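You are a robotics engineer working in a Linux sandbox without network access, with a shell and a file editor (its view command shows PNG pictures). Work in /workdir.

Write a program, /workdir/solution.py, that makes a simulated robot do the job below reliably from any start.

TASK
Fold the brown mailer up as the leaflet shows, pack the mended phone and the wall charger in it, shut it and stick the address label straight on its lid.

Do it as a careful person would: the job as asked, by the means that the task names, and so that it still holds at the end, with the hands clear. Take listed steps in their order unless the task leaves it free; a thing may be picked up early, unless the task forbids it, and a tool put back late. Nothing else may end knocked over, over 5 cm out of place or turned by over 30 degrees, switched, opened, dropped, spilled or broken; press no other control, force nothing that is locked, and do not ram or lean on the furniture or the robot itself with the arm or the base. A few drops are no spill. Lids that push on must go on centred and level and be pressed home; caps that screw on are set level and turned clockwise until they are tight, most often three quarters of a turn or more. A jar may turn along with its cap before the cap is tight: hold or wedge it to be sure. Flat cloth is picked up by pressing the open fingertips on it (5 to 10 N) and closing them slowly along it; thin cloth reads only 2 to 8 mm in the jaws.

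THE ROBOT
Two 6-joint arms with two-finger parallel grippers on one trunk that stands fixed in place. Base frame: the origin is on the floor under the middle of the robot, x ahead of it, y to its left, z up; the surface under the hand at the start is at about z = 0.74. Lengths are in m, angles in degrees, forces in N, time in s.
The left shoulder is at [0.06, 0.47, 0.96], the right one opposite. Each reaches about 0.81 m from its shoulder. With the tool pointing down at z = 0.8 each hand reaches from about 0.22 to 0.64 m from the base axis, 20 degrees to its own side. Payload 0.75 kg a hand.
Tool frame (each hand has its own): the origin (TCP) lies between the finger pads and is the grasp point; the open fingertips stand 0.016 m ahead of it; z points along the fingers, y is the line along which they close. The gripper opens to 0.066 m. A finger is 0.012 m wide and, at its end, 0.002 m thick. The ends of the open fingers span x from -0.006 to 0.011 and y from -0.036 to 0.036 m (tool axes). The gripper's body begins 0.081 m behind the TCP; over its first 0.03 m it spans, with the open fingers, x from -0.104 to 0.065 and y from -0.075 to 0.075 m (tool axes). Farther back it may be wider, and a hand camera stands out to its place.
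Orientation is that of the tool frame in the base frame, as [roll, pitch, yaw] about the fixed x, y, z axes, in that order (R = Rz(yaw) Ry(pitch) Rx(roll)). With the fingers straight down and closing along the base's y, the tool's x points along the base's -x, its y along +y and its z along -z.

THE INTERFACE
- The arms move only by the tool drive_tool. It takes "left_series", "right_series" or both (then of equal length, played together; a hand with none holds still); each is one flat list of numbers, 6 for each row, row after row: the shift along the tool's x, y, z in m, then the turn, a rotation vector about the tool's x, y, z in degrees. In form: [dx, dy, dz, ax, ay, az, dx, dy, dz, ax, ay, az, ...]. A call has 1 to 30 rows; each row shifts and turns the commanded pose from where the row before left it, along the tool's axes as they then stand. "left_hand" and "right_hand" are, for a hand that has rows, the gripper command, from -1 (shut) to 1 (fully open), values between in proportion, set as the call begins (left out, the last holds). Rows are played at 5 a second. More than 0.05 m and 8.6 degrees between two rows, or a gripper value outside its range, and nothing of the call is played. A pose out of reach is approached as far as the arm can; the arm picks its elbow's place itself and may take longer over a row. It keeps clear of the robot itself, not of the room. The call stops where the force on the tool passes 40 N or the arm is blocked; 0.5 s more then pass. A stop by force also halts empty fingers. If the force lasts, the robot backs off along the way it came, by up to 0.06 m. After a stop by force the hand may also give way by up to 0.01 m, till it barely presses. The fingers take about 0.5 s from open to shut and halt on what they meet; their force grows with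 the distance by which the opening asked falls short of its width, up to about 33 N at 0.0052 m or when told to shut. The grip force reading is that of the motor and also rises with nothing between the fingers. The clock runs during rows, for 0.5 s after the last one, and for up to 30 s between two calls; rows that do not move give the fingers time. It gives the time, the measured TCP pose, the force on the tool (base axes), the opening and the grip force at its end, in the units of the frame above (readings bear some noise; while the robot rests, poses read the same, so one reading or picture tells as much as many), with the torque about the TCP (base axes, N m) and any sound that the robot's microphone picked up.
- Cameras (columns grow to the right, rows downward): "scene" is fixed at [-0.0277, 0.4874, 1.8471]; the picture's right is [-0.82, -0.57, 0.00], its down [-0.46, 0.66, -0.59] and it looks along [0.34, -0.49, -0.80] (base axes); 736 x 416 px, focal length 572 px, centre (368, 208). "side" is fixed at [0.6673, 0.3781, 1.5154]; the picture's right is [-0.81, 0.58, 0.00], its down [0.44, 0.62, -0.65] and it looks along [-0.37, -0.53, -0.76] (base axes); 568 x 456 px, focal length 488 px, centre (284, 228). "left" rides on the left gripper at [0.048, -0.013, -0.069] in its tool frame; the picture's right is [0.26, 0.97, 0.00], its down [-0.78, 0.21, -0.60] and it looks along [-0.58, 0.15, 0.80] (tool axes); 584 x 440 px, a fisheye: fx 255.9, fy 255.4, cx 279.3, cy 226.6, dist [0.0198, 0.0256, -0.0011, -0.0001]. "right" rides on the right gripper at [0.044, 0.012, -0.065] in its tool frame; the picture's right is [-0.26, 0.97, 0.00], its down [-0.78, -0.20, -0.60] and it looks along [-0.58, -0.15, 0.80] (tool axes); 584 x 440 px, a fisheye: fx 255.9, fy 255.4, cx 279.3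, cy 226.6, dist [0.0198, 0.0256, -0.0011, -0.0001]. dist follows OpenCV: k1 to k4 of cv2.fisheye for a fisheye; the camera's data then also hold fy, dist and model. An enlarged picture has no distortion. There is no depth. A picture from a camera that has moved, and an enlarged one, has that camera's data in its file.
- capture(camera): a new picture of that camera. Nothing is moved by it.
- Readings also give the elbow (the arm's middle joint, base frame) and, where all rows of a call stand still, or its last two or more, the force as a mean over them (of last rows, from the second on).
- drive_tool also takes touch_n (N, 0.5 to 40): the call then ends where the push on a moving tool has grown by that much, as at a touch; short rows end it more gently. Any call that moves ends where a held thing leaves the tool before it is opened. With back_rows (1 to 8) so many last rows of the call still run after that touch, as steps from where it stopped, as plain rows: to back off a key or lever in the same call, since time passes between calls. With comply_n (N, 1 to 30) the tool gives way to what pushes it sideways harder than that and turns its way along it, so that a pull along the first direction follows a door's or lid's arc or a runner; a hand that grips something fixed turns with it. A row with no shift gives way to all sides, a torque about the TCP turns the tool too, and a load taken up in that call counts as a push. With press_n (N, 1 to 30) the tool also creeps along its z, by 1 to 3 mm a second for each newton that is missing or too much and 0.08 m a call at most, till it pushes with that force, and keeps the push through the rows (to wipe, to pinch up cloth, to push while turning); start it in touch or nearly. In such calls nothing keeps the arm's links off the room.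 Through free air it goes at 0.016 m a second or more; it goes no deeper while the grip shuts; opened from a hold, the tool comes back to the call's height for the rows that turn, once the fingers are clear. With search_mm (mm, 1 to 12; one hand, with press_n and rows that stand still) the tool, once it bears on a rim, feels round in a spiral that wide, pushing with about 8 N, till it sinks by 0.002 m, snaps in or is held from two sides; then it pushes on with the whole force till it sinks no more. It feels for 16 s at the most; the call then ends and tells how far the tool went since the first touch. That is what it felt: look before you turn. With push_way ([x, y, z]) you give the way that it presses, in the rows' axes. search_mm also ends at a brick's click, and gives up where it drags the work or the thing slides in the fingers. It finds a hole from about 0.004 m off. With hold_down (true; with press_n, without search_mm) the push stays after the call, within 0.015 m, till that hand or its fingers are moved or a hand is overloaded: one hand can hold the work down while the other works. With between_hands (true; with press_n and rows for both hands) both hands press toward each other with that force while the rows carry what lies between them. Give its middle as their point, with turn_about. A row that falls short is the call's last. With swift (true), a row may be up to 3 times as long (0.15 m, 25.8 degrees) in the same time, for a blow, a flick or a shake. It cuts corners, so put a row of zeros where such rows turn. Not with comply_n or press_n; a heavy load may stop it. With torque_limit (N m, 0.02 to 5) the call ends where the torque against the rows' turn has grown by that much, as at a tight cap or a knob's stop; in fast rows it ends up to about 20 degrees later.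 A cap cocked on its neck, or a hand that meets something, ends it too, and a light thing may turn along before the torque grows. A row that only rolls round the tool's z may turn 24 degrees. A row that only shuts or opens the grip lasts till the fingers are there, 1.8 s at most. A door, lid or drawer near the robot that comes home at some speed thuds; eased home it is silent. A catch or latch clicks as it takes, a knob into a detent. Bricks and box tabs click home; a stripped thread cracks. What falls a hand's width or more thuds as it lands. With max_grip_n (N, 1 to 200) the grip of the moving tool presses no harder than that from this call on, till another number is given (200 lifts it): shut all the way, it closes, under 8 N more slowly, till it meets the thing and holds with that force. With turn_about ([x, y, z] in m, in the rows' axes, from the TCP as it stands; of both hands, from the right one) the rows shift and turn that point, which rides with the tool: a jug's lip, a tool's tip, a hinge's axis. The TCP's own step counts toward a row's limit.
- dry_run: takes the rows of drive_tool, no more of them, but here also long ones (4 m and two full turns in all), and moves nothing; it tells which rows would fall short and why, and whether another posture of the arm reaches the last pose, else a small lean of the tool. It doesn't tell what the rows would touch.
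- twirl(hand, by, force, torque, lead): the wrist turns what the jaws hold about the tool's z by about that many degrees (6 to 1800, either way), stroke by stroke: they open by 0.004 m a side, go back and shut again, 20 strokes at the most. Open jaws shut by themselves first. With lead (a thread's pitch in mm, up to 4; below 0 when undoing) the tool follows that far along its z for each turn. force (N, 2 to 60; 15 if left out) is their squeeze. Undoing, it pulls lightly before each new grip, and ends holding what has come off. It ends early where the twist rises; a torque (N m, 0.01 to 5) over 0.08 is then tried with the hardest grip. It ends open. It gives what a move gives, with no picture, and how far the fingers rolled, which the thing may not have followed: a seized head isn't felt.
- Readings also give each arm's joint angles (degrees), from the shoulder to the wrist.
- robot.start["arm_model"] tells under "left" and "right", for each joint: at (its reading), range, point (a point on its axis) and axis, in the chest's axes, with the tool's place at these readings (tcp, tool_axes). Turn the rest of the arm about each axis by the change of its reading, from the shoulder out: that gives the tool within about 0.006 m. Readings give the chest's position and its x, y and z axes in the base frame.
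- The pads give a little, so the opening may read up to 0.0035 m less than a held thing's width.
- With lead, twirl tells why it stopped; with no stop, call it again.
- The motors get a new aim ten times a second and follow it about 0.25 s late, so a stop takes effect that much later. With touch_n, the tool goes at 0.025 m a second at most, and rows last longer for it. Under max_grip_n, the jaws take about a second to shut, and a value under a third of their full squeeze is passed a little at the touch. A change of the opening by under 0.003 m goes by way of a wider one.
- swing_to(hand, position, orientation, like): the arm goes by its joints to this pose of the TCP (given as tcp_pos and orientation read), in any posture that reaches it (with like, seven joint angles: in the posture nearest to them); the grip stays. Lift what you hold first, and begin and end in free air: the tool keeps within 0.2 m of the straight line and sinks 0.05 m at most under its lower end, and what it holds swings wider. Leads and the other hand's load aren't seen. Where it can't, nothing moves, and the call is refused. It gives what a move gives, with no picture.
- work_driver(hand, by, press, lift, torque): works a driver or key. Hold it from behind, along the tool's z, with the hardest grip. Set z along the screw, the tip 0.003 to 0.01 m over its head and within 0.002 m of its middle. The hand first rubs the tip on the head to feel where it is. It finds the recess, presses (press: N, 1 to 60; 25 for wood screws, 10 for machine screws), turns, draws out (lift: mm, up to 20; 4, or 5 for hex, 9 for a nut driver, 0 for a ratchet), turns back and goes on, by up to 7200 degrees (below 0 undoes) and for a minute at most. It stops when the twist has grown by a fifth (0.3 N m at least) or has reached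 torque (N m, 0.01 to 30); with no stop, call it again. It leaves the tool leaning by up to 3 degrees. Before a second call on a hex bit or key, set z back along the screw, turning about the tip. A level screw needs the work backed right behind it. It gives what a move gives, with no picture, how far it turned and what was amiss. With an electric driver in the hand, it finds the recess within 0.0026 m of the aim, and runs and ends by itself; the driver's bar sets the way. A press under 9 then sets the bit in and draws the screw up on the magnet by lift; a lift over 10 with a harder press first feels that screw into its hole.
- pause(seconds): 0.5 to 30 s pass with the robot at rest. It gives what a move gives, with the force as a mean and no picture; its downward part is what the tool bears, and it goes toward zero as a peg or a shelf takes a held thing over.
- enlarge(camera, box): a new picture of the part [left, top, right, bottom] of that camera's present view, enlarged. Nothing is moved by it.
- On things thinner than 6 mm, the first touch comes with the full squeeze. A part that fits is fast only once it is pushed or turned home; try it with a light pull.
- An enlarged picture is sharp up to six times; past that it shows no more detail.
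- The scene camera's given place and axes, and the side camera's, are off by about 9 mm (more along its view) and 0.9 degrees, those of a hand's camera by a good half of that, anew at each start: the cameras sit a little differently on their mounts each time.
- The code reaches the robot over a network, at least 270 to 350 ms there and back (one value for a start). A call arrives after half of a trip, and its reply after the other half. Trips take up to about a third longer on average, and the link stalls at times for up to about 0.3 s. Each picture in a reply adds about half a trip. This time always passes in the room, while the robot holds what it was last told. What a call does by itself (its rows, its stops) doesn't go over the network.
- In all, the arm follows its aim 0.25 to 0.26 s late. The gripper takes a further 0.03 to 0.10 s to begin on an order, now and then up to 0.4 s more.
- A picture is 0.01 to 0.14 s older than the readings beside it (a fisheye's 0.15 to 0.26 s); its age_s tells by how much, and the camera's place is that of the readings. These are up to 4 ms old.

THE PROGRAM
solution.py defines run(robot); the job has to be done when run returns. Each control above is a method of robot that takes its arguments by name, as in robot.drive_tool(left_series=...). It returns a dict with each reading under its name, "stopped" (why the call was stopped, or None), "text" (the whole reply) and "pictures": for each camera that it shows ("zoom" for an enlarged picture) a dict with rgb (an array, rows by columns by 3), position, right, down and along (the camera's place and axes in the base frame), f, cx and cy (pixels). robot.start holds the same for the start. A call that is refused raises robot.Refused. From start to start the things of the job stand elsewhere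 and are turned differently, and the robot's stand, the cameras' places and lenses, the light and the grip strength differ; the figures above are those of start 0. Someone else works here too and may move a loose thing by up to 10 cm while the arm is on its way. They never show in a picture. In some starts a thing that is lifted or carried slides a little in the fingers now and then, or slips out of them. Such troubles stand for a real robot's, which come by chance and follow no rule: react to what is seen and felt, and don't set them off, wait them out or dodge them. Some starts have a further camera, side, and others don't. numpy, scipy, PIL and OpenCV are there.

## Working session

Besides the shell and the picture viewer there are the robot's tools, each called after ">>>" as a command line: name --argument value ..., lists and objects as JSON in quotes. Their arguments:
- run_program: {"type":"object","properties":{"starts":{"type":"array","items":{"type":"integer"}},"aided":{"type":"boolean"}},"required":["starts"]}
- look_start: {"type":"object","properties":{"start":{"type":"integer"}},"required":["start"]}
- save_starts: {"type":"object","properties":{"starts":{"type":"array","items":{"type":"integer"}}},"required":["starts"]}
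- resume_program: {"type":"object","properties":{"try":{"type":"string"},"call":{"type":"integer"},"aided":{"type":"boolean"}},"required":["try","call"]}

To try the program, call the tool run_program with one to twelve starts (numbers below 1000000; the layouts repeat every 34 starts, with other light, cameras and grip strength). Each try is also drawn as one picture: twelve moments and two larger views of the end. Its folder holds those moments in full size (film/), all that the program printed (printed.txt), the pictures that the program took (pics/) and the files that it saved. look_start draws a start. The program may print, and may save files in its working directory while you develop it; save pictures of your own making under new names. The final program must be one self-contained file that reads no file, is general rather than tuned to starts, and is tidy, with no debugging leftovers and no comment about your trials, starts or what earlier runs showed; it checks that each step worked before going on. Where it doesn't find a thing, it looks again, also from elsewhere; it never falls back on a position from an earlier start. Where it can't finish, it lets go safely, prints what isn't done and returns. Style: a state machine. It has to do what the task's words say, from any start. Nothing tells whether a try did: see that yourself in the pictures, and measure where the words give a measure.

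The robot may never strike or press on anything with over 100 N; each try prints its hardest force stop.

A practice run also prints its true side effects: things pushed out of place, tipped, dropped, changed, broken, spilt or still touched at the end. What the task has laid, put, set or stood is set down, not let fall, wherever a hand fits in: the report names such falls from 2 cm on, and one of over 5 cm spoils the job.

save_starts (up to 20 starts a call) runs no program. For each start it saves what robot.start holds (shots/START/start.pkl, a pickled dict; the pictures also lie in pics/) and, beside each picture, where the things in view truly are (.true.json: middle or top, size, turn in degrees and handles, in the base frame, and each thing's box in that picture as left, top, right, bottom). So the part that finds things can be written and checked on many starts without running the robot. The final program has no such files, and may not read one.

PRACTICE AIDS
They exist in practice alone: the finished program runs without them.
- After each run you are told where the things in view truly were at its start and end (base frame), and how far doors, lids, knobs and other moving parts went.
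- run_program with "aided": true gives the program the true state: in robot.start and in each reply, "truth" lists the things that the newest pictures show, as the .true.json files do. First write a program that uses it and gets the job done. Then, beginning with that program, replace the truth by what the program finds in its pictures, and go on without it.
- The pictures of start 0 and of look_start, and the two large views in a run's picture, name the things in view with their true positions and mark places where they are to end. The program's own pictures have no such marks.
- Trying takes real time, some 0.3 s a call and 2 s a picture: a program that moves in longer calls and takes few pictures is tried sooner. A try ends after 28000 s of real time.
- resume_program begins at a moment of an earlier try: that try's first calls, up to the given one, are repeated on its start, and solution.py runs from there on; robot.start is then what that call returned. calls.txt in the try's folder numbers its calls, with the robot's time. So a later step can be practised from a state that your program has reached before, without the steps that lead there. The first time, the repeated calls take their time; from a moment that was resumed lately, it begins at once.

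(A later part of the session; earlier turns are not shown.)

```bash
cd /workdir; cat src/plan.py; cat src/dev5.py src/truth5.py src/run5.py
```

```text
# ---------------------------------------------------------------- making room to work

PLACES = grid(np.arange(0.25, 0.425, 0.0125), np.arange(-0.26, 0.17, 0.02), np.arange(-135, -44, 5))
RESTS = grid(np.arange(0.22, 0.62, 0.02), np.arange(-0.5, 0.05, 0.02), np.arange(-180, 180, 30))
FLOOR = np.column_stack([PANELS['floor'].outline, np.zeros(4)])
AMPLE = 0.016
HALF_TURNS = (np.eye(4), np.diag([-1., -1, 1, 1]))
GOODS = ('phone', 'charger')
DRAG_SPOTS = ((115, 20), (115, -25), (105, 80), (100, 165), (58, 85), (58, 160), (58, 20))


def outline_points(folds):
    frames = np.array(list(panel_poses(folds).values()))
    return (np.einsum('nij,nj->ni', frames[RIM_PANEL, :3, :3], RIM) + frames[RIM_PANEL, :3, 3])[RIM_CREASE == 0][::3]


def footprint(name):
    return lattice(*np.outer(SIZES[name][:2], [-0.5, 0.5]), (0.008, 0.008), step=0.012)


class Planner(Sight):
    """Chooses places at which the hands can do a step, and moves the mailer and the goods there.

    A need is a hand, its pose in the frame of a thing and its opening."""

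    def __init__(self, robot):
        super().__init__(robot)
        self.holder, self.held, self.borrowed, self.spoilt = None, None, None, []

    def card_margin(self, frames, but=(), off=()):
        """The room round the mailer at each of many frames; it is also to keep off open hands at the poses off."""
        edges = self.room.clearance(carried(frames, outline_points(self.folds)), but).min(1)
        margin = np.minimum(edges, self.room.support(carried(frames, FLOOR)).min(1))
        for T in off:
            k = np.flatnonzero(margin > -0.01)
            X = carried(frames[k], card_points(np.eye(4), self.folds)[::5])
            margin[k] = np.minimum(margin[k], hand_distance(T, OPEN, X.reshape(-1, 3)).reshape(X.shape[:2]).min(1).clip(0.018) - 0.013)
        return margin

    def hand_margin(self, frames, needs, margin=AMPLE, but=()):
        """The room that the needs leave, at most the given margin, for each of many frames."""
        frames = np.array(frames)
        margin = np.minimum(margin, np.full(len(frames), AMPLE))
        for side, T, _ in needs:
            k = np.flatnonzero(margin > -0.01)
            if len(k):
                margin[k] = np.minimum(margin[k], (self.arm[side].ease(frames[k] @ T) - 2) * 0.002)
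            if T[2, 3] < 0.004:
                margin[k] = np.minimum(margin[k], self.room.support(carried(frames[k], apply(T, FINGERTIPS))).min(1))
        for side, T, gap in needs:
            k = np.flatnonzero(margin > -0.01)
            X = carried(frames[k], hand_points(T, gap))
            stand = np.maximum(X[..., 0] - STAND_FRONT - 0.004, X[..., 2] - STAND_TOP).min(1)
            margin[k] = np.min([margin[k], 2 * stand, self.room.clearance(X, but).min(1) - 0.003], axis=0)
        return margin

    def best_place(self, ways, but=(), off=()):
        """Of several ways, each a list of needs, the one with most room; the place for it and its margin."""
        here = where(self.box)
        places = np.vstack([here, PLACES])
        frames = frames_at(places)
        card = np.minimum(self.card_margin(frames, but, off), AMPLE)
        tight = max(0, 0.004 - self.card_margin(frames[:1], but)[0])
        held = [self.grasp(self.holder)] if self.holder else []
        for f in (1, 0.8, 0.6, 0.4, 0.2):
            k = 1 + np.flatnonzero(card[1:] > -0.01)
            passing = frames_at(here + f * (places[k] - here))
            card[k] = np.minimum(card[k], 3 * (self.card_margin(passing, but) + tight))
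            if f in (1, 0.6):
                card[k] = self.hand_margin(passing, held, card[k], but)
        cost = 0.03 * np.linalg.norm((places - here) * [1, 1, 0.002], axis=1) + 1e-4 * np.abs(places[:, 2] + 90)
        cost[0] -= 0.007
        for place in self.spoilt:
            cost += 0.008 * np.exp(-np.sum(((places - place) / [0.04, 0.06, 15]) ** 2, 1))
        margins = np.array([self.hand_margin(frames, needs, card, but) for needs in ways.values()])
        scores = np.minimum(margins, 10 * margins) - cost - 0.001 * np.arange(len(ways))[:, None]
        way, k = np.unravel_index(scores.argmax(), scores.shape)
        return list(ways)[way], frames[k] if k else None, margins[way, k]

    def make_room(self, ways, off=()):
        """Move the mailer to where one of the ways can be done. Gives that way."""
        for _ in range(6):
            way, place, margin = self.best_place(ways, (), off)
            if margin < 0.0049 and set(GOODS) & set(self.room.things):
                other_way, other_place, wider = self.best_place(ways, GOODS)
                if wider > margin + (0.005 if margin > 0 else 0.001):
                    end = self.box if other_place is None else other_place
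                    self.clear_away(np.vstack([card_points(between(self.box, end, f), self.folds) for f in np.linspace(0, 1, 5)]
                                              + [hand_points(end @ T, gap) for _, T, gap in ways[other_way]]))
            print('room',way,None if place is None else where(place)*[1e3,1e3,1],round(margin*1000))  #dev
            if margin < -0.004:
                raise Trouble('there is no room to work')
            if place is None:
                return way
            if not self.holder and min(self.folds['front'], self.folds['back']) > 45 and self.folds['lid'] < 60:
                holds = [(s, holding(s, self.folds['front'], u, 25, tilt), 0.036) for tilt in (0, 6) for u in (45, 0, -45) for s in SIDES
                         if not 15 < self.folds[f'{s} outer'] < 80]
                (side, T, _), room = self.roomiest(holds, [self.box, place], [1, 0.2])
                if room > 0 or max(self.folds[f'{s} outer'] for s in SIDES) > 15:
                    self.take_hold(side, T)
                    continue
            self.move(place)
            if self.hand_margin([self.box], ways[way], self.card_margin(self.box[None], (), off))[0] > min(0.005, margin - 0.003):
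                return way
        raise Trouble('the mailer does not go where it is put')

    # ---- moving the mailer

    def grasp(self, side):
        return side, inv(self.box) @ self.arm[side].T, self.arm[side].gap

    def look(self, *creases, near=None):
        super().look(*creases, near=near)
        self.held = self.grasp(self.holder)[1] if self.holder else None

    def follow(self):
        """The mailer has gone along with the hand that holds it."""
        self.box = on_table(*where(self.arm[self.holder].T @ inv(self.held)))

    def sweep(self, side, at, way, angles, force, most):
        """Push a flap round: at gives the hand's pose for an angle and way the push. A hand that lags pushes harder."""
        for start, a in zip(angles, angles[1:]):
            for poses in ([at(x) for x in np.linspace(start, a, 4)[1:]], [at(a)], [at(a)]):
                self.work(side, poses, force * np.array(way(a)), step=0.012)
                self.follow()
                lag = (self.box @ at(a) - self.arm[side].T)[:3, 3] @ unit(self.arm[side].force)
                force = np.clip(force + 70 * (lag - 0.001), 0.5, most)
                if lag < 0.005:
                    break
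            self.st(f'{a:.0f} F{force:.1f}', side)  #dev

    def roomiest(self, needs, frames, weights=1):
        """Of several needs, the one with most room at all the frames, and its margin; earlier ones are liked better."""
        margins = np.array([(AMPLE + (self.hand_margin(frames, [need]) - AMPLE) * weights).min() for need in needs])
        k = np.argmax(np.minimum(margins, 10 * margins) - 0.001 * np.arange(len(needs)))
        return needs[k], margins[k]

    def reach(self, side, T, gap):
        """Travel to a pose in the mailer's frame, and make sure that the mailer is still there."""
        before = self.box
        self.travel(side, self.box @ T, gap)
        if not self.holder:
            self.look(near=side)
            if np.divide(apart(before, self.box), (0.012, 4)).max() > 1:
                raise Trouble('the mailer has been moved')

    def press(self, force, *needs):
        """Set fingertips on the card and bear down."""
        for side, T, gap in needs:
            self.reach(side, raised(T, 18 + 1000 * max(0, 0.0515 - T[1, 3]) * sind(self.folds['floor'])), gap)
        self.go({side: [self.box @ raised(T, h) for h in (6, 2, -1.5)] for side, T, _ in needs}, step=0.005)
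        self.folds['floor'] = 0
        self.bear_down(force, *(side for side, _, _ in needs))

    def carry(self, sides, place, weight, friction):
        """Move the hands that are on the mailer so that it comes to a place."""
        grasps = {s: inv(self.box) @ self.arm[s].goal for s in sides}
        pull = {s: (place @ T - self.box @ T)[:3, 3] for s, T in grasps.items()}
        self.go({}, force={s: friction * d / (np.linalg.norm(d) + 0.01) - weight * UP for s, d in pull.items()})
        self.go({s: [between(self.box, place, f) @ T for f in (0.25, 0.5, 0.75, 1)] for s, T in grasps.items()}, step=0.013, turn=4)
        self.box = place
        self.settle(*sides, within=0.004, tries=2)

    def move(self, place):
        """Take the mailer to a place, or as far toward it as there is room: by its front wall, or by pressing on it."""
        if self.holder:
            self.park(OTHER[self.holder], beside=place)
            self.relax(self.holder)
            self.carry([self.holder], place, 1, 0)
            return self.look()
        if self.folds['lid'] > 60:
            choices = [[(s, hand(s, [0, 0, 61], (10, 0), 180, low=True), 0.06) for s in BOTH]]
        else:
            spots = DRAG_SPOTS[:None if self.folds['back'] < 8 else 2]
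            choices = [[(s, on_card(s, u, v, (20, lean)), 0) for u, v in spots for lean in (-10, 15)] for s in SIDES]
        for part in (1, 0.6, 0.3):
            frames = [between(self.box, place, part * f) for f in (0, 0.5, 1)]
            needs, margins = zip(*(self.roomiest(choice, frames) for choice in choices))
            if min(margins) > 0:
                break
        sides = [side for side, _, _ in needs]
        self.park(*SIDES)
        self.press(6, *needs)
        for _ in range(3):
            self.carry(sides, frames[-1], 6, 3 / len(sides))
            self.look()
            if np.divide(apart(self.box, frames[-1]), (0.004, 2)).max() < 1:
                break
        self.lift_off(*sides)
        self.park(*sides)
        self.look()

    def take_hold(self, side, T):
        self.park(OTHER[side])
        self.reach(side, backed(T, 50), 0.036)
        self.work(side, [T], step=0.015)
        self.settle(side, within=0.002)
        if self.close(side, 0, wait=4) < 0.0008:
            raise Trouble('the front wall is not between the fingers')
        self.holder, self.folds['front'] = side, 90
        self.look()

    def hold(self, side, u=45, lean=25):
        """Have the front wall between the fingers of this hand."""
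        if self.holder == side and np.divide(apart(self.grasp(side)[1], holding(side, 90, u, lean)), (0.015, 4)).max() < 1:
            return
        self.make_room({side: [(side, holding(side, 80, u, lean), 0.036)]})
        self.let_go()
        self.take_hold(side, holding(side, self.folds['front'], u, lean))

    def let_go(self):
        side, self.holder = self.holder, None
        if side:
            self.relax(side)
            self.close(side, 0.036)
            self.back_off(side)
            self.park(side)
            self.look('front')

    # ---- moving the goods

    def grip_margin(self, name, frames, lean, mailer=True):
        """The room for the hand to grip a thing at each of many frames; the mailer may be left out."""
        margin = self.hand_margin(frames, [('right', gripping(lean, z), OPEN) for z in (5, 50)], but=[name])
        card, k = card_points(self.box, self.folds), np.flatnonzero(margin > -0.01)
        if mailer and len(k):
            X = carried(np.array(frames)[k], np.vstack([hand_points(gripping(lean, z), OPEN)[::2] for z in (5, 50)]))
            near = cKDTree(card[card[:, 2] > TABLE + 0.006]).query(X, distance_upper_bound=0.04)[0]
            margin[k] = np.minimum(margin[k], near.min(1) - 0.014)
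        return margin

    def grips(self, name, mailer=True):
        """The ways to pick a thing up: for each lean of the hand that has room, the frame in which to grip it."""
        frames = [self.room.things[name] @ turn for turn in HALF_TURNS]
        margins = {lean: self.grip_margin(name, frames, lean, mailer) for lean in (8, -8, 20, -20)}
        return {lean: frames[margin.argmax()] for lean, margin in margins.items() if margin.max() > 0.002}

    def rest_margin(self, name, frames):
        """The room round a thing at each of many frames."""
        rim = carried(frames, footprint(name))
        card = cKDTree(card_points(self.box, self.folds)[:, :2]).query(rim[..., :2])[0] - 0.008
        return np.min([self.room.support(rim) - 0.006, self.room.clearance(rim, [name]), card], axis=0).min(1)

    def fetch(self, name):
        """Slide a thing that cannot be gripped where it lies to a spot nearby where it can."""
        here = where(self.room.things[name])
        shifts = grid(np.arange(-0.12, 0.121, 0.012), np.arange(-0.12, 0.121, 0.012), [0])
        margin = np.max([self.grip_margin(name, frames_at(here + shifts) @ turn, 8) for turn in HALF_TURNS], axis=0)
        margin = np.min([margin] + [self.rest_margin(name, frames_at(here + f * shifts)) + 0.02 * (1 - f) for f in (0.3, 0.6, 1)], axis=0)
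        shift = shifts[np.argmax(margin - 0.05 * np.linalg.norm(shifts, axis=1))]
        print('fetch',name,here*[1e3,1e3,1],shift*1e3,round(margin.max()*1000))  #dev
        ends = [on_table(*here[:2] + d, -90) for d in (0, shift[:2])]
        top = SIZES[name][2] * 1000
        tips = [('right', hand('right', [0, 0, top], lean, low=True), 0) for lean in ((10, 0), (0, 25), (35, -30))]
        T = max(tips, key=lambda need: self.hand_margin(ends, [need], but=[name]).min())[1]
        self.travel('right', raised(ends[0] @ T, 20), 0)
        self.settle('right', within=0.003)
        self.go({'right': [raised(ends[0] @ T, h) for h in (5, -1)]}, step=0.005)
        self.go({}, force={'right': 20 * shift - 4 * UP}, wait=1)
        self.go({'right': raised(ends[1] @ T, -1)}, step=0.01)
        self.lift_off('right')
        self.room.things[name] = on_table(*here + shift)
        self.park('right')
        raise Again

    def pick(self, name, lean):
        arm = self.arm['right']
        frame = self.grips(name)[lean]
        self.travel('right', frame @ gripping(lean, 45), OPEN)
        self.settle('right', within=0.003)
        found = self.find(name, near='right')
        found = min((found @ turn for turn in HALF_TURNS), key=lambda F: apart(F, frame)[1])
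        if np.divide(apart(found, frame), (0.015, 12)).max() > 1:
            raise Trouble(f'the {name} has been moved')
        self.go({'right': found @ gripping(lean, 25)})
        self.settle('right', within=0.0015)
        self.go({'right': found @ gripping(lean, 5)}, step=0.008)
        if abs(self.close('right', 0, wait=5) - SIZES[name][1]) > 0.007:
            raise Trouble(f'the {name} is not between the fingers')
        self.borrowed, arm.load = ('right', arm.goal), (inv(arm.goal) @ self.room.things.pop(name), SIZES[name])

    def put(self, name, T, height):
        """Set the held thing down from above, so that the hand ends at a pose."""
        self.go({'right': raised(self.arm['right'].goal, height)}, step=0.015)
        self.travel('right', raised(T, height))
        self.settle('right', within=0.002)
        self.go({'right': raised(T, 22)}, step=0.015)
        self.go({'right': T}, step=0.006, wait=1)
        if abs(self.arm['right'].gap - SIZES[name][1]) > 0.007:
            raise Slipped(f'the {name} has slipped out')
        self.close('right', min(OPEN, self.arm['right'].gap + 0.007), wait=3)
        self.borrowed = None
        self.go({'right': raised(T, 20)}, step=0.008)
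        self.go({'right': raised(T, height + 10)})

    def clear_away(self, used):
        """If one of the goods lies near these points, set it aside."""
        used = used[used[:, 2] < TABLE + 0.04]
        away = {name: block_distance(T, SIZES[name], used).min() for name, T in self.room.things.items() if name in GOODS}
        name = min(away, key=away.get)
        if away[name] > 0.012:
            return
        self.let_go()
        self.find(name)
        lean = next(iter(self.grips(name)), None)
        if lean is None:
            self.fetch(name)
        frames = frames_at(RESTS)
        margin = np.minimum(self.grip_margin(name, frames, lean), self.rest_margin(name, frames) - 0.008)
        free = cKDTree(used[:, :2]).query(carried(frames, footprint(name))[..., :2])[0].min(1)
        k = np.argmax(np.minimum(free, 0.1) + 20 * np.minimum(margin, 0.006))
        print('aside',name,RESTS[k],free[k],margin[k])  #dev
        if margin[k] > 0 and free[k] > max(away[name], 0) + 0.006:
            self.pick(name, lean)
            self.put(name, frames[k] @ gripping(lean, 5.5), 30)
            self.room.things[name] = frames[k]
            self.park('right')
            raise Again

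import pickle,zlib,time,traceback,sys
np.set_printoptions(precision=1,suppress=True,linewidth=170)
_out=[]; _print=print
def print(*a): _out.append(' '.join(str(x) for x in a))
SHORT={'back wall':'back','front wall':'front','tuck flap':'tuck','lid':'lid'}
for _n in SIDES: SHORT.update({_n+' '+a:_n+' '+b for a,b in (('outer wall','outer'),('wall top','top'),('inner wall','inner'),('front ear','front ear'),('back ear','back ear'),('lid wing','wing'))})
LONG={'phone':'mended phone','charger':'wall charger','label':'address label'}
def abbr(k): return k.replace('left ','L').replace('right ','R').replace('front ear','fear').replace('back ear','bear')
class Spy:
    def __init__(s,robot):
        s.r=robot; s.start=robot.start; s.Refused=robot.Refused; s.truth={}; s.when={}; s.n=0; s.t=0; s.note(robot.start); s.snaps={}; s.looks=[]; s.log=[]
        if 'arm_model' not in s.start: s.start={**s.start,**pickle.loads(zlib.decompress(RESUME[2]))}
    def note(s,r):
        for t in r.get('truth') or []: n=t['name'].replace('brown mailer ',''); s.truth[n]=t; s.when[n]=s.n
        if 't' in r: s.t=r['t']
        for k in r:
            if 'sound' in k or 'heard' in k: print(f'  #{s.n} SOUND',r[k])
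        if r.get('stopped'): print(f'  #{s.n} STOP',r['stopped'][:90])
    def __getattr__(s,n):
        def f(**k):
            r=getattr(s.r,n)(**k); s.n+=1; s.note(r); s.log.append((s.n,n,k,{a:b for a,b in r.items() if a not in('pictures','text','truth')})); return r
        return f
    def ang(s,since=-1): return {SHORT[k]:v['now'] for k,v in s.truth.items() if k in SHORT and s.when[k]>=since}
    def box(s):
        m=s.truth['brown mailer']; A=[];Bp=[]; last=max(s.when[n] for n in s.truth if n in SHORT or n=='brown mailer')
        for n,t in s.truth.items():
            if s.when[n]<last: continue
            sg=-1 if 'left' in n else 1; n=n.replace('left ','').replace('right ','')
            c={'outer wall':(88.3,0),'back wall':(0,51.5),'front wall':(0,-51.5)}.get(n)
            if c: A.append((sg*c[0]/1000,(51.5-(51.5-c[1])*cosd(m['tilt']))/1000)); Bp.append(t['pivot'][:2])
            if n=='brown mailer': A.append((0,.0515*(1-cosd(m['tilt'])))); Bp.append(t['centre'][:2])
        if len(A)<3: return on_table(*m['centre'][:2],m['yaw'])
        A=np.array(A)@[1,1j];Bp=np.array(Bp)@[1,1j]; a=np.angle(np.sum((Bp-Bp.mean())*np.conj(A-A.mean()))); t=Bp.mean()-A.mean()*np.exp(1j*a)
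        return on_table(t.real,t.imag,np.degrees(a))
    def thing(s,n): t=s.truth[LONG[n]]; return on_table(*t['centre'][:2],t['yaw'])
_Job=Job
class Job(_Job):
    def __init__(s,robot):
        _Job.__init__(s,robot); s.D=np.eye(4); s.shown={}; s.now='survey'
        if RESUME:
            d=pickle.loads(zlib.decompress(RESUME[1])); robot.n=RESUME[0]; robot.truth=d.pop('truth'); robot.when=dict.fromkeys(robot.truth,0); robot.note(robot.start)
            for h,a in d.pop('arms').items(): s.arm[h].__dict__.update(a)
            things=d.pop('things'); s.__dict__.update(d); s.room=Room(*s.relief,things)
        s.aided=bool(robot.truth)
    def snap(s):
        if s.room: s.robot.snaps[s.robot.n]=zlib.compress(pickle.dumps({**{k:v for k,v in s.__dict__.items() if k not in ('arm','robot','room','cameras')},'truth':s.robot.truth,'things':s.room.things,
            'arms':{h:{k:v for k,v in a.__dict__.items() if k!='chain'} for h,a in s.arm.items()}}))
    def picture(s,name,data):
        p=_Job.picture(s,name,data); p.n=s.robot.n;  p.meta={k:v for k,v in data.items() if k!='rgb'}; return p
    def keep(s,kind,P,**k):
        r=s.robot; t={'box':s.D@r.box(),'folds':r.ang(),'fresh':list(r.ang(P[0].n)),'things':{n:r.truth.get(l) for n,l in LONG.items()},'D':s.D,'tilt':r.truth['brown mailer']['tilt']} if s.aided else None
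        r.looks.append(dict(kind=kind,state=s.now,pics=[(p.n,p.name,p.q,p.T,np.float32(p.balls),p.meta) for p in P],box=s.box,folds=dict(s.folds),truth=t,holder=s.holder,
            things=dict(s.room.things) if s.room else {},hands={h:(a.T,a.gap) for h,a in s.arm.items()},**k))
    def calibrate(s,P):
        n=_Job.calibrate(s,P)
        if s.aided: s.D=s.box@inv(s.robot.box())
        print('cal',n,s.trusted,(where(s.box)-where(inv(s.D)@s.box))*[1e3,1e3,1]); s.keep('cal',P); return n
    def st(s,tag='',*hs):
        o=''; r=s.robot; s.snap()
        for h in hs or SIDES:
            a=s.arm[h]; g=(inv(s.box)@a.goal)[:3,3]*1000; p=(inv(s.box)@a.T)[:3,3]*1000
            o+=f" {h[0]} {p[0]:.0f},{p[1]:.0f},{p[2]:.0f} e({p[0]-g[0]:.0f},{p[1]-g[1]:.0f},{p[2]-g[2]:.0f}) g{a.gap*1000:.1f}/{a.squeeze:.0f}"
        print(f" #{r.n} {abbr(tag)}{o}",s.news())
    def news(s):
        if not s.aided: return ''
        r=s.robot; D=where(inv(s.box)@s.D@r.box())*[1e3,1e3,1]; tilt=r.truth['brown mailer']['tilt']; new={k:v for k,v in r.ang().items() if abs(v-s.shown.get(k,0))>2}; s.shown.update(new)
        return (f"box({D[0]:.0f},{D[1]:.0f},{D[2]:.0f}{',t%d'%tilt if tilt else ''}) " if abs(D).max()>1.5 or tilt else '')+' '.join(f"{abbr(k)}={v:.0f}" for k,v in new.items())
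    def find_all(s,P):
        th={n:s.D@s.robot.thing(n) for n in LONG}; th['feeder']=th['label']@pose([0,.045,0]); return th
    def find(s,name,near=None):
        P=s.pictures_of(apply(s.room.things[name],footprint(name))+SIZES[name]*UP); s.keep('find',P,name=name,near=near)
        T=s.room.things[name]=s.D@s.robot.thing(name)
        if name=='label': s.room.things['feeder']=T@pose([0,.045,0])
        return T
    def label_in_hand(s,grip):
        P=s.pictures_of(apply(s.box@LABEL_SPOT,footprint('label'))); s.keep('inhand',P,grip=grip); t=s.robot.truth['address label']
        print('inhand',apply(inv(s.arm['left'].T@label_in_fingers(grip))@s.D,t['centre'])*1000,t['yaw']-where(inv(s.D)@s.box)[2]); return np.eye(4)
    def check_label(s):
        P=s.pictures_of(apply(s.box@LABEL_SPOT,footprint('label'))); s.keep('stuck',P); t=s.robot.truth['address label']
        print('label',apply(inv(s.robot.box()),t['centre'])*1000,t['yaw']-where(s.robot.box())[2],t['size'])
    def check_packed(s,name,T):
        P=s.pictures_of(apply(T,footprint(name))); s.keep('packed',P,name=name,T=T); t=s.robot.truth[LONG[name]]
        print('packed',apply(inv(s.robot.box()),t['centre'])*1000,round(t['yaw']-where(s.robot.box())[2]),t['tilt'])
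def _look(s,*creases,near=None):
    P=s.pictures_of(card_points(s.box,s.folds)); s.keep('look',P,creases=creases,near=near); n=s.news()
    if n: print(f'  #{s.robot.n} look',n)
    s.box=s.D@s.robot.box(); s.folds.update(s.robot.ang(P[0].n)); t=s.robot.truth['brown mailer']['tilt']; s.folds['floor']=t*(t>4)
    if t>45 and not s.holder: raise SystemExit
Sight.look=_look
def _wrap(name):
    f=getattr(Job,name)
    def g(s):
        if name!='recover': s.now=name; s.snap(); print(f'== #{s.robot.n} t{s.robot.t:.0f} {name}')
        if name==STOP: raise SystemExit
        try: return f(s)
        except (Trouble,s.robot.Refused) as e: print('  !!',[(x.name,x.lineno) for x in traceback.extract_tb(e.__traceback__)][1:4],s.news()); raise
    setattr(Job,name,g)
for _n in 'survey clear_table crease_front crease_back stand_front stand_back fold_ears fold_sides fold_wings fold_tuck pack shut stick_label press_label recover'.split(): _wrap(_n)
if RESUME: Job.survey=lambda s:START or s.now
_Room=Room.__init__
def _room(s,table,heights,things): _Room(s,table,heights,things); JOBS[-1].relief=table,np.float16(heights)
Room.__init__=_room; JOBS=[]; _ji=Job.__init__
def _jinit(s,robot): JOBS.append(s); _ji(s,robot)
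Job.__init__=_jinit; _run=run
def run(robot):
    robot=Spy(robot)
    try: _run(robot); print(f'== #{robot.n} t{robot.t:.0f} end',{abbr(k):round(v) for k,v in robot.ang().items()})
    except SystemExit: pass
    except Exception: print([(f.name,f.lineno) for f in traceback.extract_tb(sys.exc_info()[2])][1:],repr(sys.exc_info()[1])[:200])
    finally:
        keep={k:v for k,v in robot.start.items() if k in('arm_model','chest position')}; keep['pictures']={c:{**v,'rgb':v['rgb']*0} for c,v in JOBS[-1].cameras.items()}
        pickle.dump((robot.log,robot.looks),open('log.pkl','wb')); pickle.dump((robot.snaps,zlib.compress(pickle.dumps(keep))),open('snaps.pkl','wb')); open('out.txt','w').write('\n'.join(_out)+'\n')
```

```bash
cd /workdir; cat src/bench.py src/poses.py; cat tools/looks.py; cat /tmp/t.py /tmp/v.py; cat tools/env.py
```

```text
# ---------------------------------------------------------------- moving about the bench

class Bench(Hands):
    """Both hands, with what is known of the mailer and of the things round it."""

    def __init__(self, robot):
        super().__init__(robot)
        self.box, self.folds, self.room = None, dict.fromkeys(NAMES, 0.), None

    def spare(self, T, gap, X, load):
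        """The least distance of a hand and its load from the points X, the table, the robot's stand and the things about."""
        P = hand_points(T, gap)
        near = X[np.abs(X - apply(T, [0, 0, -0.08])).max(1) < 0.2]
        distances = [P[:, 2] - TABLE, np.maximum(P[:, 0] - STAND_FRONT, P[:, 2] - STAND_TOP), hand_distance(T, gap, near)]
        if self.room:
            distances.append(self.room.clearance(P))
        if load:
            distances.append(block_distance(T @ load[0], load[1], near))
        return np.concatenate(distances).min()

    def parking(self, side, like=None, beside=None):
        """A pose beside the mailer, and beside the place it is to go to, from which the hand's camera sees it."""
        y = -SIGN[side] * max(-SIGN[side] * T[1, 3] for T in (self.box, self.box if beside is None else beside))
        T = on_table(0.3, np.clip(y, -0.12, 0.06), -90) @ hand(side, [220, 0, 160], (25, 0))
        T[:3, 3] += np.clip(-SIGN[side] * (y - T[1, 3]) + 0.22, 0, 0.1) * np.array([0, -SIGN[side], 0.7])
        return T if like is None else pose(T[:3, 3], axes(T[:3, 2], like[:3, 1]))

    def routes(self, side, A, B):
        """Poses to go by from A to B: first plain ones, then ever more roundabout ones."""
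        over = lambda T, h: raised(T, max(0, h - (T[2, 3] - TABLE) * 1000))
        yield []
        for h in (60, 110, 160):
            yield [over(A, h), over(B, h)]
        for h, back in grid([0, 110, 160], [0, 50]):
            yield [over(backed(A, back), h), self.parking(side, A), self.parking(side, B), over(backed(B, back), h)]
        chance = np.random.default_rng(0)
        for k in range(150):
            out, into = (raised(backed(T, chance.uniform(0, 90)), chance.uniform(0, 30 + k)) for T in (A, B))
            middle = between(out, into, chance.uniform())
            middle[:3, 3] += chance.uniform([-0.12, -0.12, 0], [0.08, 0.12, 0.14])
            yield [out, middle, into]

    def travel(self, side, T, gap=None):
        """Take a hand to a pose by a way that is clear, and set its opening."""
        arm, other = self.arm[side], self.arm[OTHER[side]]
        gap = arm.grip if gap is None else gap
        A, goal = arm.goal, arm.posture(T)
        if goal is None:
            raise Trouble(f'the {side} hand cannot reach {np.round(T[:3, 3], 3)}')
        X = np.vstack([hand_points(other.T, other.gap), card_points(self.box, self.folds)])
        spare = lambda P: self.spare(P, max(gap, arm.gap), X, arm.load)
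        ends = [(spare(E), E) for E in (A, T)]
        best, most = None, -0.012
        for k, route in enumerate(self.routes(side, A, T)):
            stops = [arm.aim] + [arm.posture(P) for P in route] + [goal]
            if any(q is None for q in stops):
                continue
            path, least = [], 1
            for a, b in zip(stops, stops[1:]):
                n = max(np.abs(b - a).max() / 0.13, apart(arm.true(a), arm.true(b))[0] / 0.03)
                path += list(np.linspace(a, b, int(np.ceil(n)) + 1)[1:])
            for P in map(arm.true, path):
                least = min(least, spare(P) - min(0.02, *(e + 0.15 * apart(P, E)[0] for e, E in ends)))
                if least < most:
                    break
            else:
                best, most = path or [goal], least
            if most > -0.001 - 1e-4 * k:
                break
        if k > 9: print('route',k,round(most*1000))  #dev
        if best is None:
            raise Trouble(f'the {side} hand finds no clear way to {np.round(T[:3, 3], 3)}')
        self.lead({side: best}, {side: gap}, {side: np.zeros(3)}, free=True, wait=1)

    def park(self, *sides, beside=None):
        for side in sides:
            T = self.parking(side, beside=beside)
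            if np.divide(apart(self.arm[side].goal, T), (0.03, 5)).max() > 1:
                self.travel(side, T)

    def work(self, side, poses, push=None, gap=None, **options):
        """Lead a hand through poses in the mailer's frame; push is a force in that frame, mirrored for the left hand."""
        force = None if push is None else {side: self.box[:3, :3] @ np.multiply(push, [SIGN[side], 1, 1])}
        self.go({side: [self.box @ T for T in poses]}, force=force, grip=None if gap is None else {side: gap}, **options)

    def bear_down(self, force, *sides):
        self.go({}, force={s: -force * UP for s in sides}, wait=1)

    def relax(self, *sides):
        """Stop pushing, so that the hands stay where they are."""
        for s in sides:
            self.arm[s].trim = np.zeros(6)
        self.lead({s: [self.arm[s].q] for s in sides}, force={s: np.zeros(3) for s in sides})

    def lift_off(self, *sides):
        self.relax(*sides)
        self.go({s: [raised(self.arm[s].goal, h) for h in (5, 25)] for s in sides}, step=0.012)

    def back_off(self, side, height=0.09):
        """Draw a hand back along its fingers till their tips are at this height."""
        arm = self.arm[side]
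        T = arm.goal
        far = np.clip((TABLE + height - T[2, 3]) / -T[2, 2] * 1000, 20, 110)
        ends = [raised(backed(T, f * far), (f - 1) * far * T[2, 2]) for f in (1, 0.6, 0.3, 0)]
        self.go({side: next((end for end in ends if arm.solve(end) is not None and arm.ease(end[None])[0] > 0), raised(T, 25))}, sliding=True)

# ---------------------------------------------------------------- hand poses in the mailer's frame

WALLS = {'back': 1, 'front': -1}


def hand(side, tip, lean=(0, 0), spin=-90, finger=None, gap=66, low=False):
    """A hand pose (mm), written for the right hand and mirrored for the left.

    lean: to where the hand leans from its tip, along u and v; spin: on which side its camera is;
    finger: the tip is that of the finger on this side; low: the tip's lowest corner counts."""
    mirror = np.array([SIGN[side], 1, 1])
    z = -unit([*np.tan(np.radians(lean)), 1]) * mirror
    R = axes(z, np.cross(-UP, np.array([cosd(spin), sind(spin), 0]) * mirror))
    p = np.array(tip, float) * mirror / 1000
    if finger is not None:
        p -= R[:, 1] * np.sign(R[:, 1] @ (np.array([*finger, 0]) * mirror)) * gap / 2000
    if low:
        p[2] += 0.005 * abs(R[2, 0]) + 0.002 * abs(R[2, 1])
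    return pose(p, R)


def touching(side, name, spot, folds, lean, spin, off=0):
    """The pose that lays shut fingertips on the outer face of a panel of the right half, or off mm from it.

    Where the finger's flank would meet the panel's edge first, the tip stands that much farther off."""
    P = panel_poses(folds)[name]
    normal, edge = -P[:3, 2], apply(P, RIM[RIM_PANEL == NAMES.index(name)])
    tip = apply(P, [spot[0] / 1000, spot[1] / 1000, 0]) * 1000
    tip += normal * (np.abs(normal @ hand('right', tip, lean, spin)[:3, :2]) @ [5, 2])
    while hand_distance(hand('right', tip, lean, spin), 0, edge).min() < 0:
        tip += normal
    return hand(side, tip + off * normal, lean, spin)


def on_card(side, u, v, lean, spin=-90):
    return hand(side, [u, v, CARD * 1000], lean, spin, low=True)


def across_ear(side, lean, z=1, v=51.3, gap=62, rock=0, u=98):
    """The open hand across a front ear, turned about the fingertip that stands v before the floor's middle."""
    turned = pose(np.array([SIGN[side] * u, -v, z]) / 1000, rot([-np.radians(lean), 0, 0]))
    return turned @ hand(side, [0, 0, 0], (rock, 0), 0, (0, 1), gap)


def tipping(grasp, a):
    """The hand that holds the front wall upright, with the floor tipped up about the back crease."""
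    return pose([0, 0.103 * (1 - cosd(a)), 0.103 * sind(a)]) @ grasp


def before_front(side, a, off=0):
    """Shut fingers whose flank meets the front wall's edge."""
    return hand(side, [25, -61 - 59 * cosd(a) - off, max(6, 59 * sind(a) - 15)], (22, -5))


def on_front(side, a):
    return touching(side, 'front', (25, -96), {'front': a}, (22, -5), -90)


def behind_back(side, a, inward=0):
    """Shut fingers under the lid, then ever nearer to the back crease as the wall goes over."""
    r = np.interp(a, [85, 135, 142], [180, 70, 50]) - inward
    lean = np.interp(a, [70, 125], [58, 20]), np.interp(a, [70, 110], [0, 10])
    return hand(side, [np.interp(a, [85, 140], [45, 10]), 51.5 + r * cosd(a) + 6 * sind(a), r * sind(a) - 3 * cosd(a)], lean)


def holding(side, front, u=45, lean=25, tilt=0):
    return hand(side, [u, -51.5 - 45 * cosd(front) + tilt / 4, 32], (lean, tilt), 180)


def on_ear(side, wall, a, off=0):
    """Shut fingers behind an ear. At a back ear they begin low, lest the wall lean in, and lean away from the lid's wing."""
    if a < 0:
        return pose([0, -WALLS[wall] * 0.05 * sind(a), 0]) @ on_ear(side, wall, 0, off)
    folds = {'front': 90, 'back': np.interp(a, [90, 165], [88, 66]), f'right {wall} ear': a}
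    if wall == 'front':
        return touching(side, 'right front ear', (118, -77), folds, (53, np.interp(a, [60, 120], [0, -10])), -100, off)
    lean = np.interp(a, [0, 130], [50, 42]), np.interp(a, [0, 45, 90], [0, -12, -20])
    return touching(side, 'right back ear', (120, np.interp(a, [30, 90], [70, 77])), folds, lean, -88, off)


def on_back(side, a, off=0):
    return touching(side, 'right wing', (97, 135), {'back': a}, (55, 5), -90, off)


def under_side(side, u):
    return hand(side, [u, -12, 22], (50, 0))


def on_side(side, a, off=0):
    lean, spin = np.interp(a, [25, 45, 70, 92], [50, 42, 32, 22]), np.interp(a, [45, 70, 92], [-90, -45, 30])
    return touching(side, 'right inner', (186, -12), {'right outer': a}, (lean, 0), spin, off)


def astride_side(side, u, z, lean, gap):
    return hand(side, [u, -8, z], (lean, -6), 90, (-1, 0), gap)


def on_roof(side, outer, top, inner, off=0):
    """The open hand's inner finger on an inner wall that is bent over already."""
    tip = apply(panel_poses({'right outer': outer, 'right top': top, 'right inner': inner})['right inner'], [0.186, 0, -off / 1000])
    return astride_side(side, tip[0] * 1000, tip[2] * 1000, 16, 48)


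def on_rim(side, z, u=79.5, outer=90):
    wall = lambda a: panel_poses({f'{side} outer': a})[f'{side} outer']
    return wall(outer) @ inv(wall(90)) @ hand(side, [u, -8, z], (0, -12), 0)


def on_wing(side, a, off=0):
    folds = {'back': np.interp(a, [80, 130], [91, 84]), 'lid': np.interp(a, [70, 140], [10, -8]), 'right wing': a}
    return touching(side, 'right wing', (117, 155), folds, (55, np.interp(a, [60, 150], [0, -25])), -90, off)


def pinching_tuck(side, back, lid, tuck):
    frame = lambda **folds: panel_poses({'back': back, **folds})['tuck']
    tip = apply(frame(), [0, 0.246, CARD / 2]) * 1000
    return frame(lid=lid, tuck=tuck) @ inv(frame()) @ hand(side, [20, *tip[1:]], (20, 4), 180)


def steadying(side, z):
    return hand(side, [86, 0, z], (42, 0), 0, gap=60, low=True)


def lid_spot(r, lid, tuck=0):
    """A spot (mm) on the outside of the tuck flap, r beyond its crease, or on the lid if r is below zero."""
    poses = panel_poses({'back': np.interp(lid, [-45, -30], [85, 89]), 'lid': lid, 'tuck': tuck})
    return apply(poses['tuck' if r > 0 else 'lid'], [0.02, 0.2102 + r / 1000, 0]) * 1000


def behind_lid(side, lid, r, lean, off=0):
    """The open hand's far finger behind the lid, r from the tuck flap's crease."""
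    tip = max(lid_spot(-r, lid), lid_spot(0, lid) - r * np.array([0, sind(lean), cosd(lean)]), key=lambda p: p[1])
    return hand(side, tip + [0, off, 0], (10, lean), 180, (0, 1))


def astride_lid(side, lid, tuck, a, b):
    """One finger on the lid and one on the tuck flap, a and b from their crease: the pose and the opening."""
    A, B = lid_spot(-a, lid), lid_spot(b, lid, tuck)
    gap = np.linalg.norm(A - B)
    return hand(side, A, (10, np.degrees(np.arcsin((B[2] - A[2]) / gap))), 180, (0, 1), gap), gap / 1000


def on_lid(side, lid, lean=0, gap=66):
    return hand(side, lid_spot(-47, lid), (10, lean), 180, (0, 1), gap)


def gripping(lean, z):
    """The right hand across the middle of a thing that lies with its length along u."""
    return hand('right', [0, 0, z], (lean, 0), 180)


def pinching_label(swing, spin, back=0, up=0):
    """The left hand at the near end of the label, in the label's frame; it may swing about its closing line."""
    T = hand('left', [0, -28 - back, up], (0, -50), spin)
    return T @ pose(R=rot([0, np.radians(swing), 0]))


LABEL_SPOT = pose([0.016, 0, 0.061])
LABEL_GRIPS = ((0, 0), (0, 180), (20, 0), (-20, 180), (40, 0), (-40, 180), (-40, 0), (40, 180))


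def laying(grip, a, up=0, back=0):
    """The hand that holds the label by its near end, with its far end on the lid and a degrees between them."""
    return LABEL_SPOT @ pinching_label(*grip, 66 * cosd(a) - 65 + back, 66 * sind(a) + up)


def label_in_fingers(grip):
    """The label's frame in that of the hand, once it stands straight out from the fingers."""
    return inv(pinching_label(*grip)) @ pose([0, -0.028, 0], rot([np.radians(-40), 0, 0])) @ pose([0, 0.028, 0])


def on_label(u=0, v=25, z=0):
    return LABEL_SPOT @ hand('right', [u, v, z], (25, 28), 180, low=True)


def dabbing(v, z=0):
    return LABEL_SPOT @ hand('right', [0, v, z], (0, 0), -90)
exec(open('/workdir/tools/snap.py').read())
_L={}
def looks(run):
    if run not in _L:
        log,L=pickle.load(open(f'/workdir/runs/{run}/log.pkl','rb'))
        files=sorted((f for f in glob.glob(f'/workdir/runs/{run}/pics/*.png') if not os.path.basename(f).startswith('000')),key=lambda f:int(os.path.basename(f).split('_')[0]))
        F=dict(zip([n for n,c,a,r in log if c in('capture','enlarge')],files))
        for i,l in enumerate(L): l['files']=[F.get(p[0]) for p in l['pics']]; l['run']=run; l['i']=i; l['n']=l['pics'][-1][0]
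        _L[run]=L
    return _L[run]
def pics(l,noside=False):
    P=[]
    for (n,name,q,T,balls,meta),f in zip(l['pics'],l['files']):
        if noside and name=='side': continue
        raw=cv2.imread(f)[...,::-1]; p=Picture({**meta,'rgb':raw},T,balls); p.name,p.q,p.raw=name,q,raw; P.append(p)
    return P
def true_state(l):
    t=l['truth']; f={**l['folds'],**t['folds'],'floor':t['tilt']*(t['tilt']>4)}; return t['box'],f
def abbr(k): return k.replace('left ','L').replace('right ','R').replace('front ear','fear').replace('back ear','bear')
def draw(fit,scale=1):
    ims=[]
    for v,s in fit.views():
        im=cv2.resize(v.raw,None,fx=scale,fy=scale,interpolation=cv2.INTER_CUBIC).astype(np.float32); im[...,1]+=25*(1-cv2.resize(v.clear,None,fx=scale,fy=scale)); im=np.clip(im,0,255).astype(np.uint8)
        e=match_edges(v,fit.box,fit.folds,int(np.clip(1.5*s+1,3,20)))
        for q,w in zip(v.pixels(e.X),e.strength): cv2.circle(im,tuple(((q.clip(-9,3000)+.5)*scale).astype(int)),1,(0,255,0) if w>.3 else (255,0,0),-1)
        ims.append(tag(im,v.name))
    return ims
def diff(l,box,folds,tol=4):
    B,F=true_state(l); d=where(inv(B)@box)*[1e3,1e3,1]
    return d,{abbr(k):(round(folds[k]),round(F[k])) for k in l['truth']['fresh']+['floor'] if abs(folds[k]-F[k])>tol}
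exec(open('/workdir/tools/looks.py').read())
np.set_printoptions(precision=1)
L=looks('083_start0')
for i in (8,20,25,36,50,51,66,68,76,82,96):
    l=L[i]; t=time.time(); P=pics(l); t1=time.time(); f=track(P,l['box'],l['folds'],l['creases'],l['near']); t2=time.time(); e=f.evidence(); t3=time.time()
    print(i,l['creases'],*diff(l,l['box'],l['folds']),'->',*diff(l,f.box,f.folds),[int(x.sum()) for x in e],f'{t1-t:.2f} {t2-t1:.2f} {t3-t2:.3f}')
exec(open('/workdir/tools/looks.py').read())
L=looks(sys.argv[1])
if len(sys.argv)==2: print(' '.join(f"{l['i']}:{l['n']}{'' if l['kind']=='look' else l['kind']}" +(f"[{l['state']}]" if l['state']!=L[l['i']-1]['state'] else '') for l in L))
else:
    ims=[]
    for i in sys.argv[2:]:
        P=pics(L[int(i)]); ims+=[tag(p.raw,f'{i} {p.name}') for p in P]+[P[0].raw*0]*(4-len(P))
    sheet(ims,4,480)
import sys,pickle,glob,json,time; RESUME=None
import os
for f in ('base','motion','shape','card','room','eyes','track','things','poses','bench','sight','plan','job'):
    if os.path.exists(f'/workdir/src/{f}.py'): exec(compile(open(f'/workdir/src/{f}.py').read(),f,'exec'))
np.set_printoptions(precision=3,suppress=True,linewidth=170)
def things(k):
    out={}
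    for f in glob.glob(f'/workdir/shots/{k%34}/pics/*.true.json'):
        for t in json.load(open(f))['things']: out[t['name']]=t
    return out
def start(k): return pickle.load(open(f'/workdir/shots/{k}/start.pkl','rb'))
def sheet(ims,cols,w,path='/workdir/view/a.png'):
    ims=[np.ascontiguousarray(np.clip(i,0,255).astype(np.uint8)) for i in ims]; ims=[cv2.cvtColor(i,cv2.COLOR_GRAY2RGB) if i.ndim==2 else i for i in ims]
    ims=[cv2.resize(i,(w,int(w*i.shape[0]/i.shape[1])),interpolation=cv2.INTER_AREA) for i in ims]; h=max(i.shape[0] for i in ims)
    ims=[np.pad(i,((0,h-i.shape[0]),(0,0),(0,0))) for i in ims]; ims+=[ims[0]*0]*(-len(ims)%cols)
    cv2.imwrite(path,np.vstack([np.hstack(ims[i:i+cols]) for i in range(0,len(ims),cols)])[...,::-1])
def tag(im,t): im=np.ascontiguousarray(np.clip(im,0,255).astype(np.uint8)); cv2.putText(im,str(t),(3,18),0,.6,(255,255,0),2); return im
def load_tour(d,noside=False):
    class R: start=pickle.load(open(d+'/start.pkl','rb'))
    if noside: R.start['pictures'].pop('side',None)
    g=Job(R); g.box=find_blank([g.picture(n,x) for n,x in g.cameras.items()])[1]; P=[]
    for n,q,balls,data in pickle.load(open(d+'/tour.pkl','rb')):
        if noside and n=='side': continue
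        p=Picture(data,g.eye(n,q),balls); p.name,p.q,p.raw=n,q,data['rgb']; P.append(p)
    return g,P
def overlay(p,box,folds,reach=3,scale=1):
    im=cv2.resize(p.raw,None,fx=scale,fy=scale,interpolation=cv2.INTER_CUBIC).astype(np.float32); im[...,1]+=40*(1-cv2.resize(p.clear,None,fx=scale,fy=scale)); im=np.clip(im,0,255).astype(np.uint8)
    X,*_=edges_in_view(folds,apply(inv(box),p.T[:3,3]))
    for q in p.pixels(apply(box,X)): cv2.circle(im,tuple(((q.clip(-9,3000)+.5)*scale).astype(int)),1,(255,0,0),-1)
    return im
TOURS={int(d.split('start')[1]):d for d in glob.glob('/workdir/runs/071_*')}

def cal(k):
    g,P=load_tour(TOURS[k]); box,mount,arms=pickle.load(open(TOURS[k]+'/cal.pkl','rb'))
    g.box,g.mount=box,mount
    for s,(o,b) in arms.items(): g.arm[s].offset,g.arm[s].base=o,b
    for p in P: p.T=g.eye(p.name,p.q)
    return g,P
```

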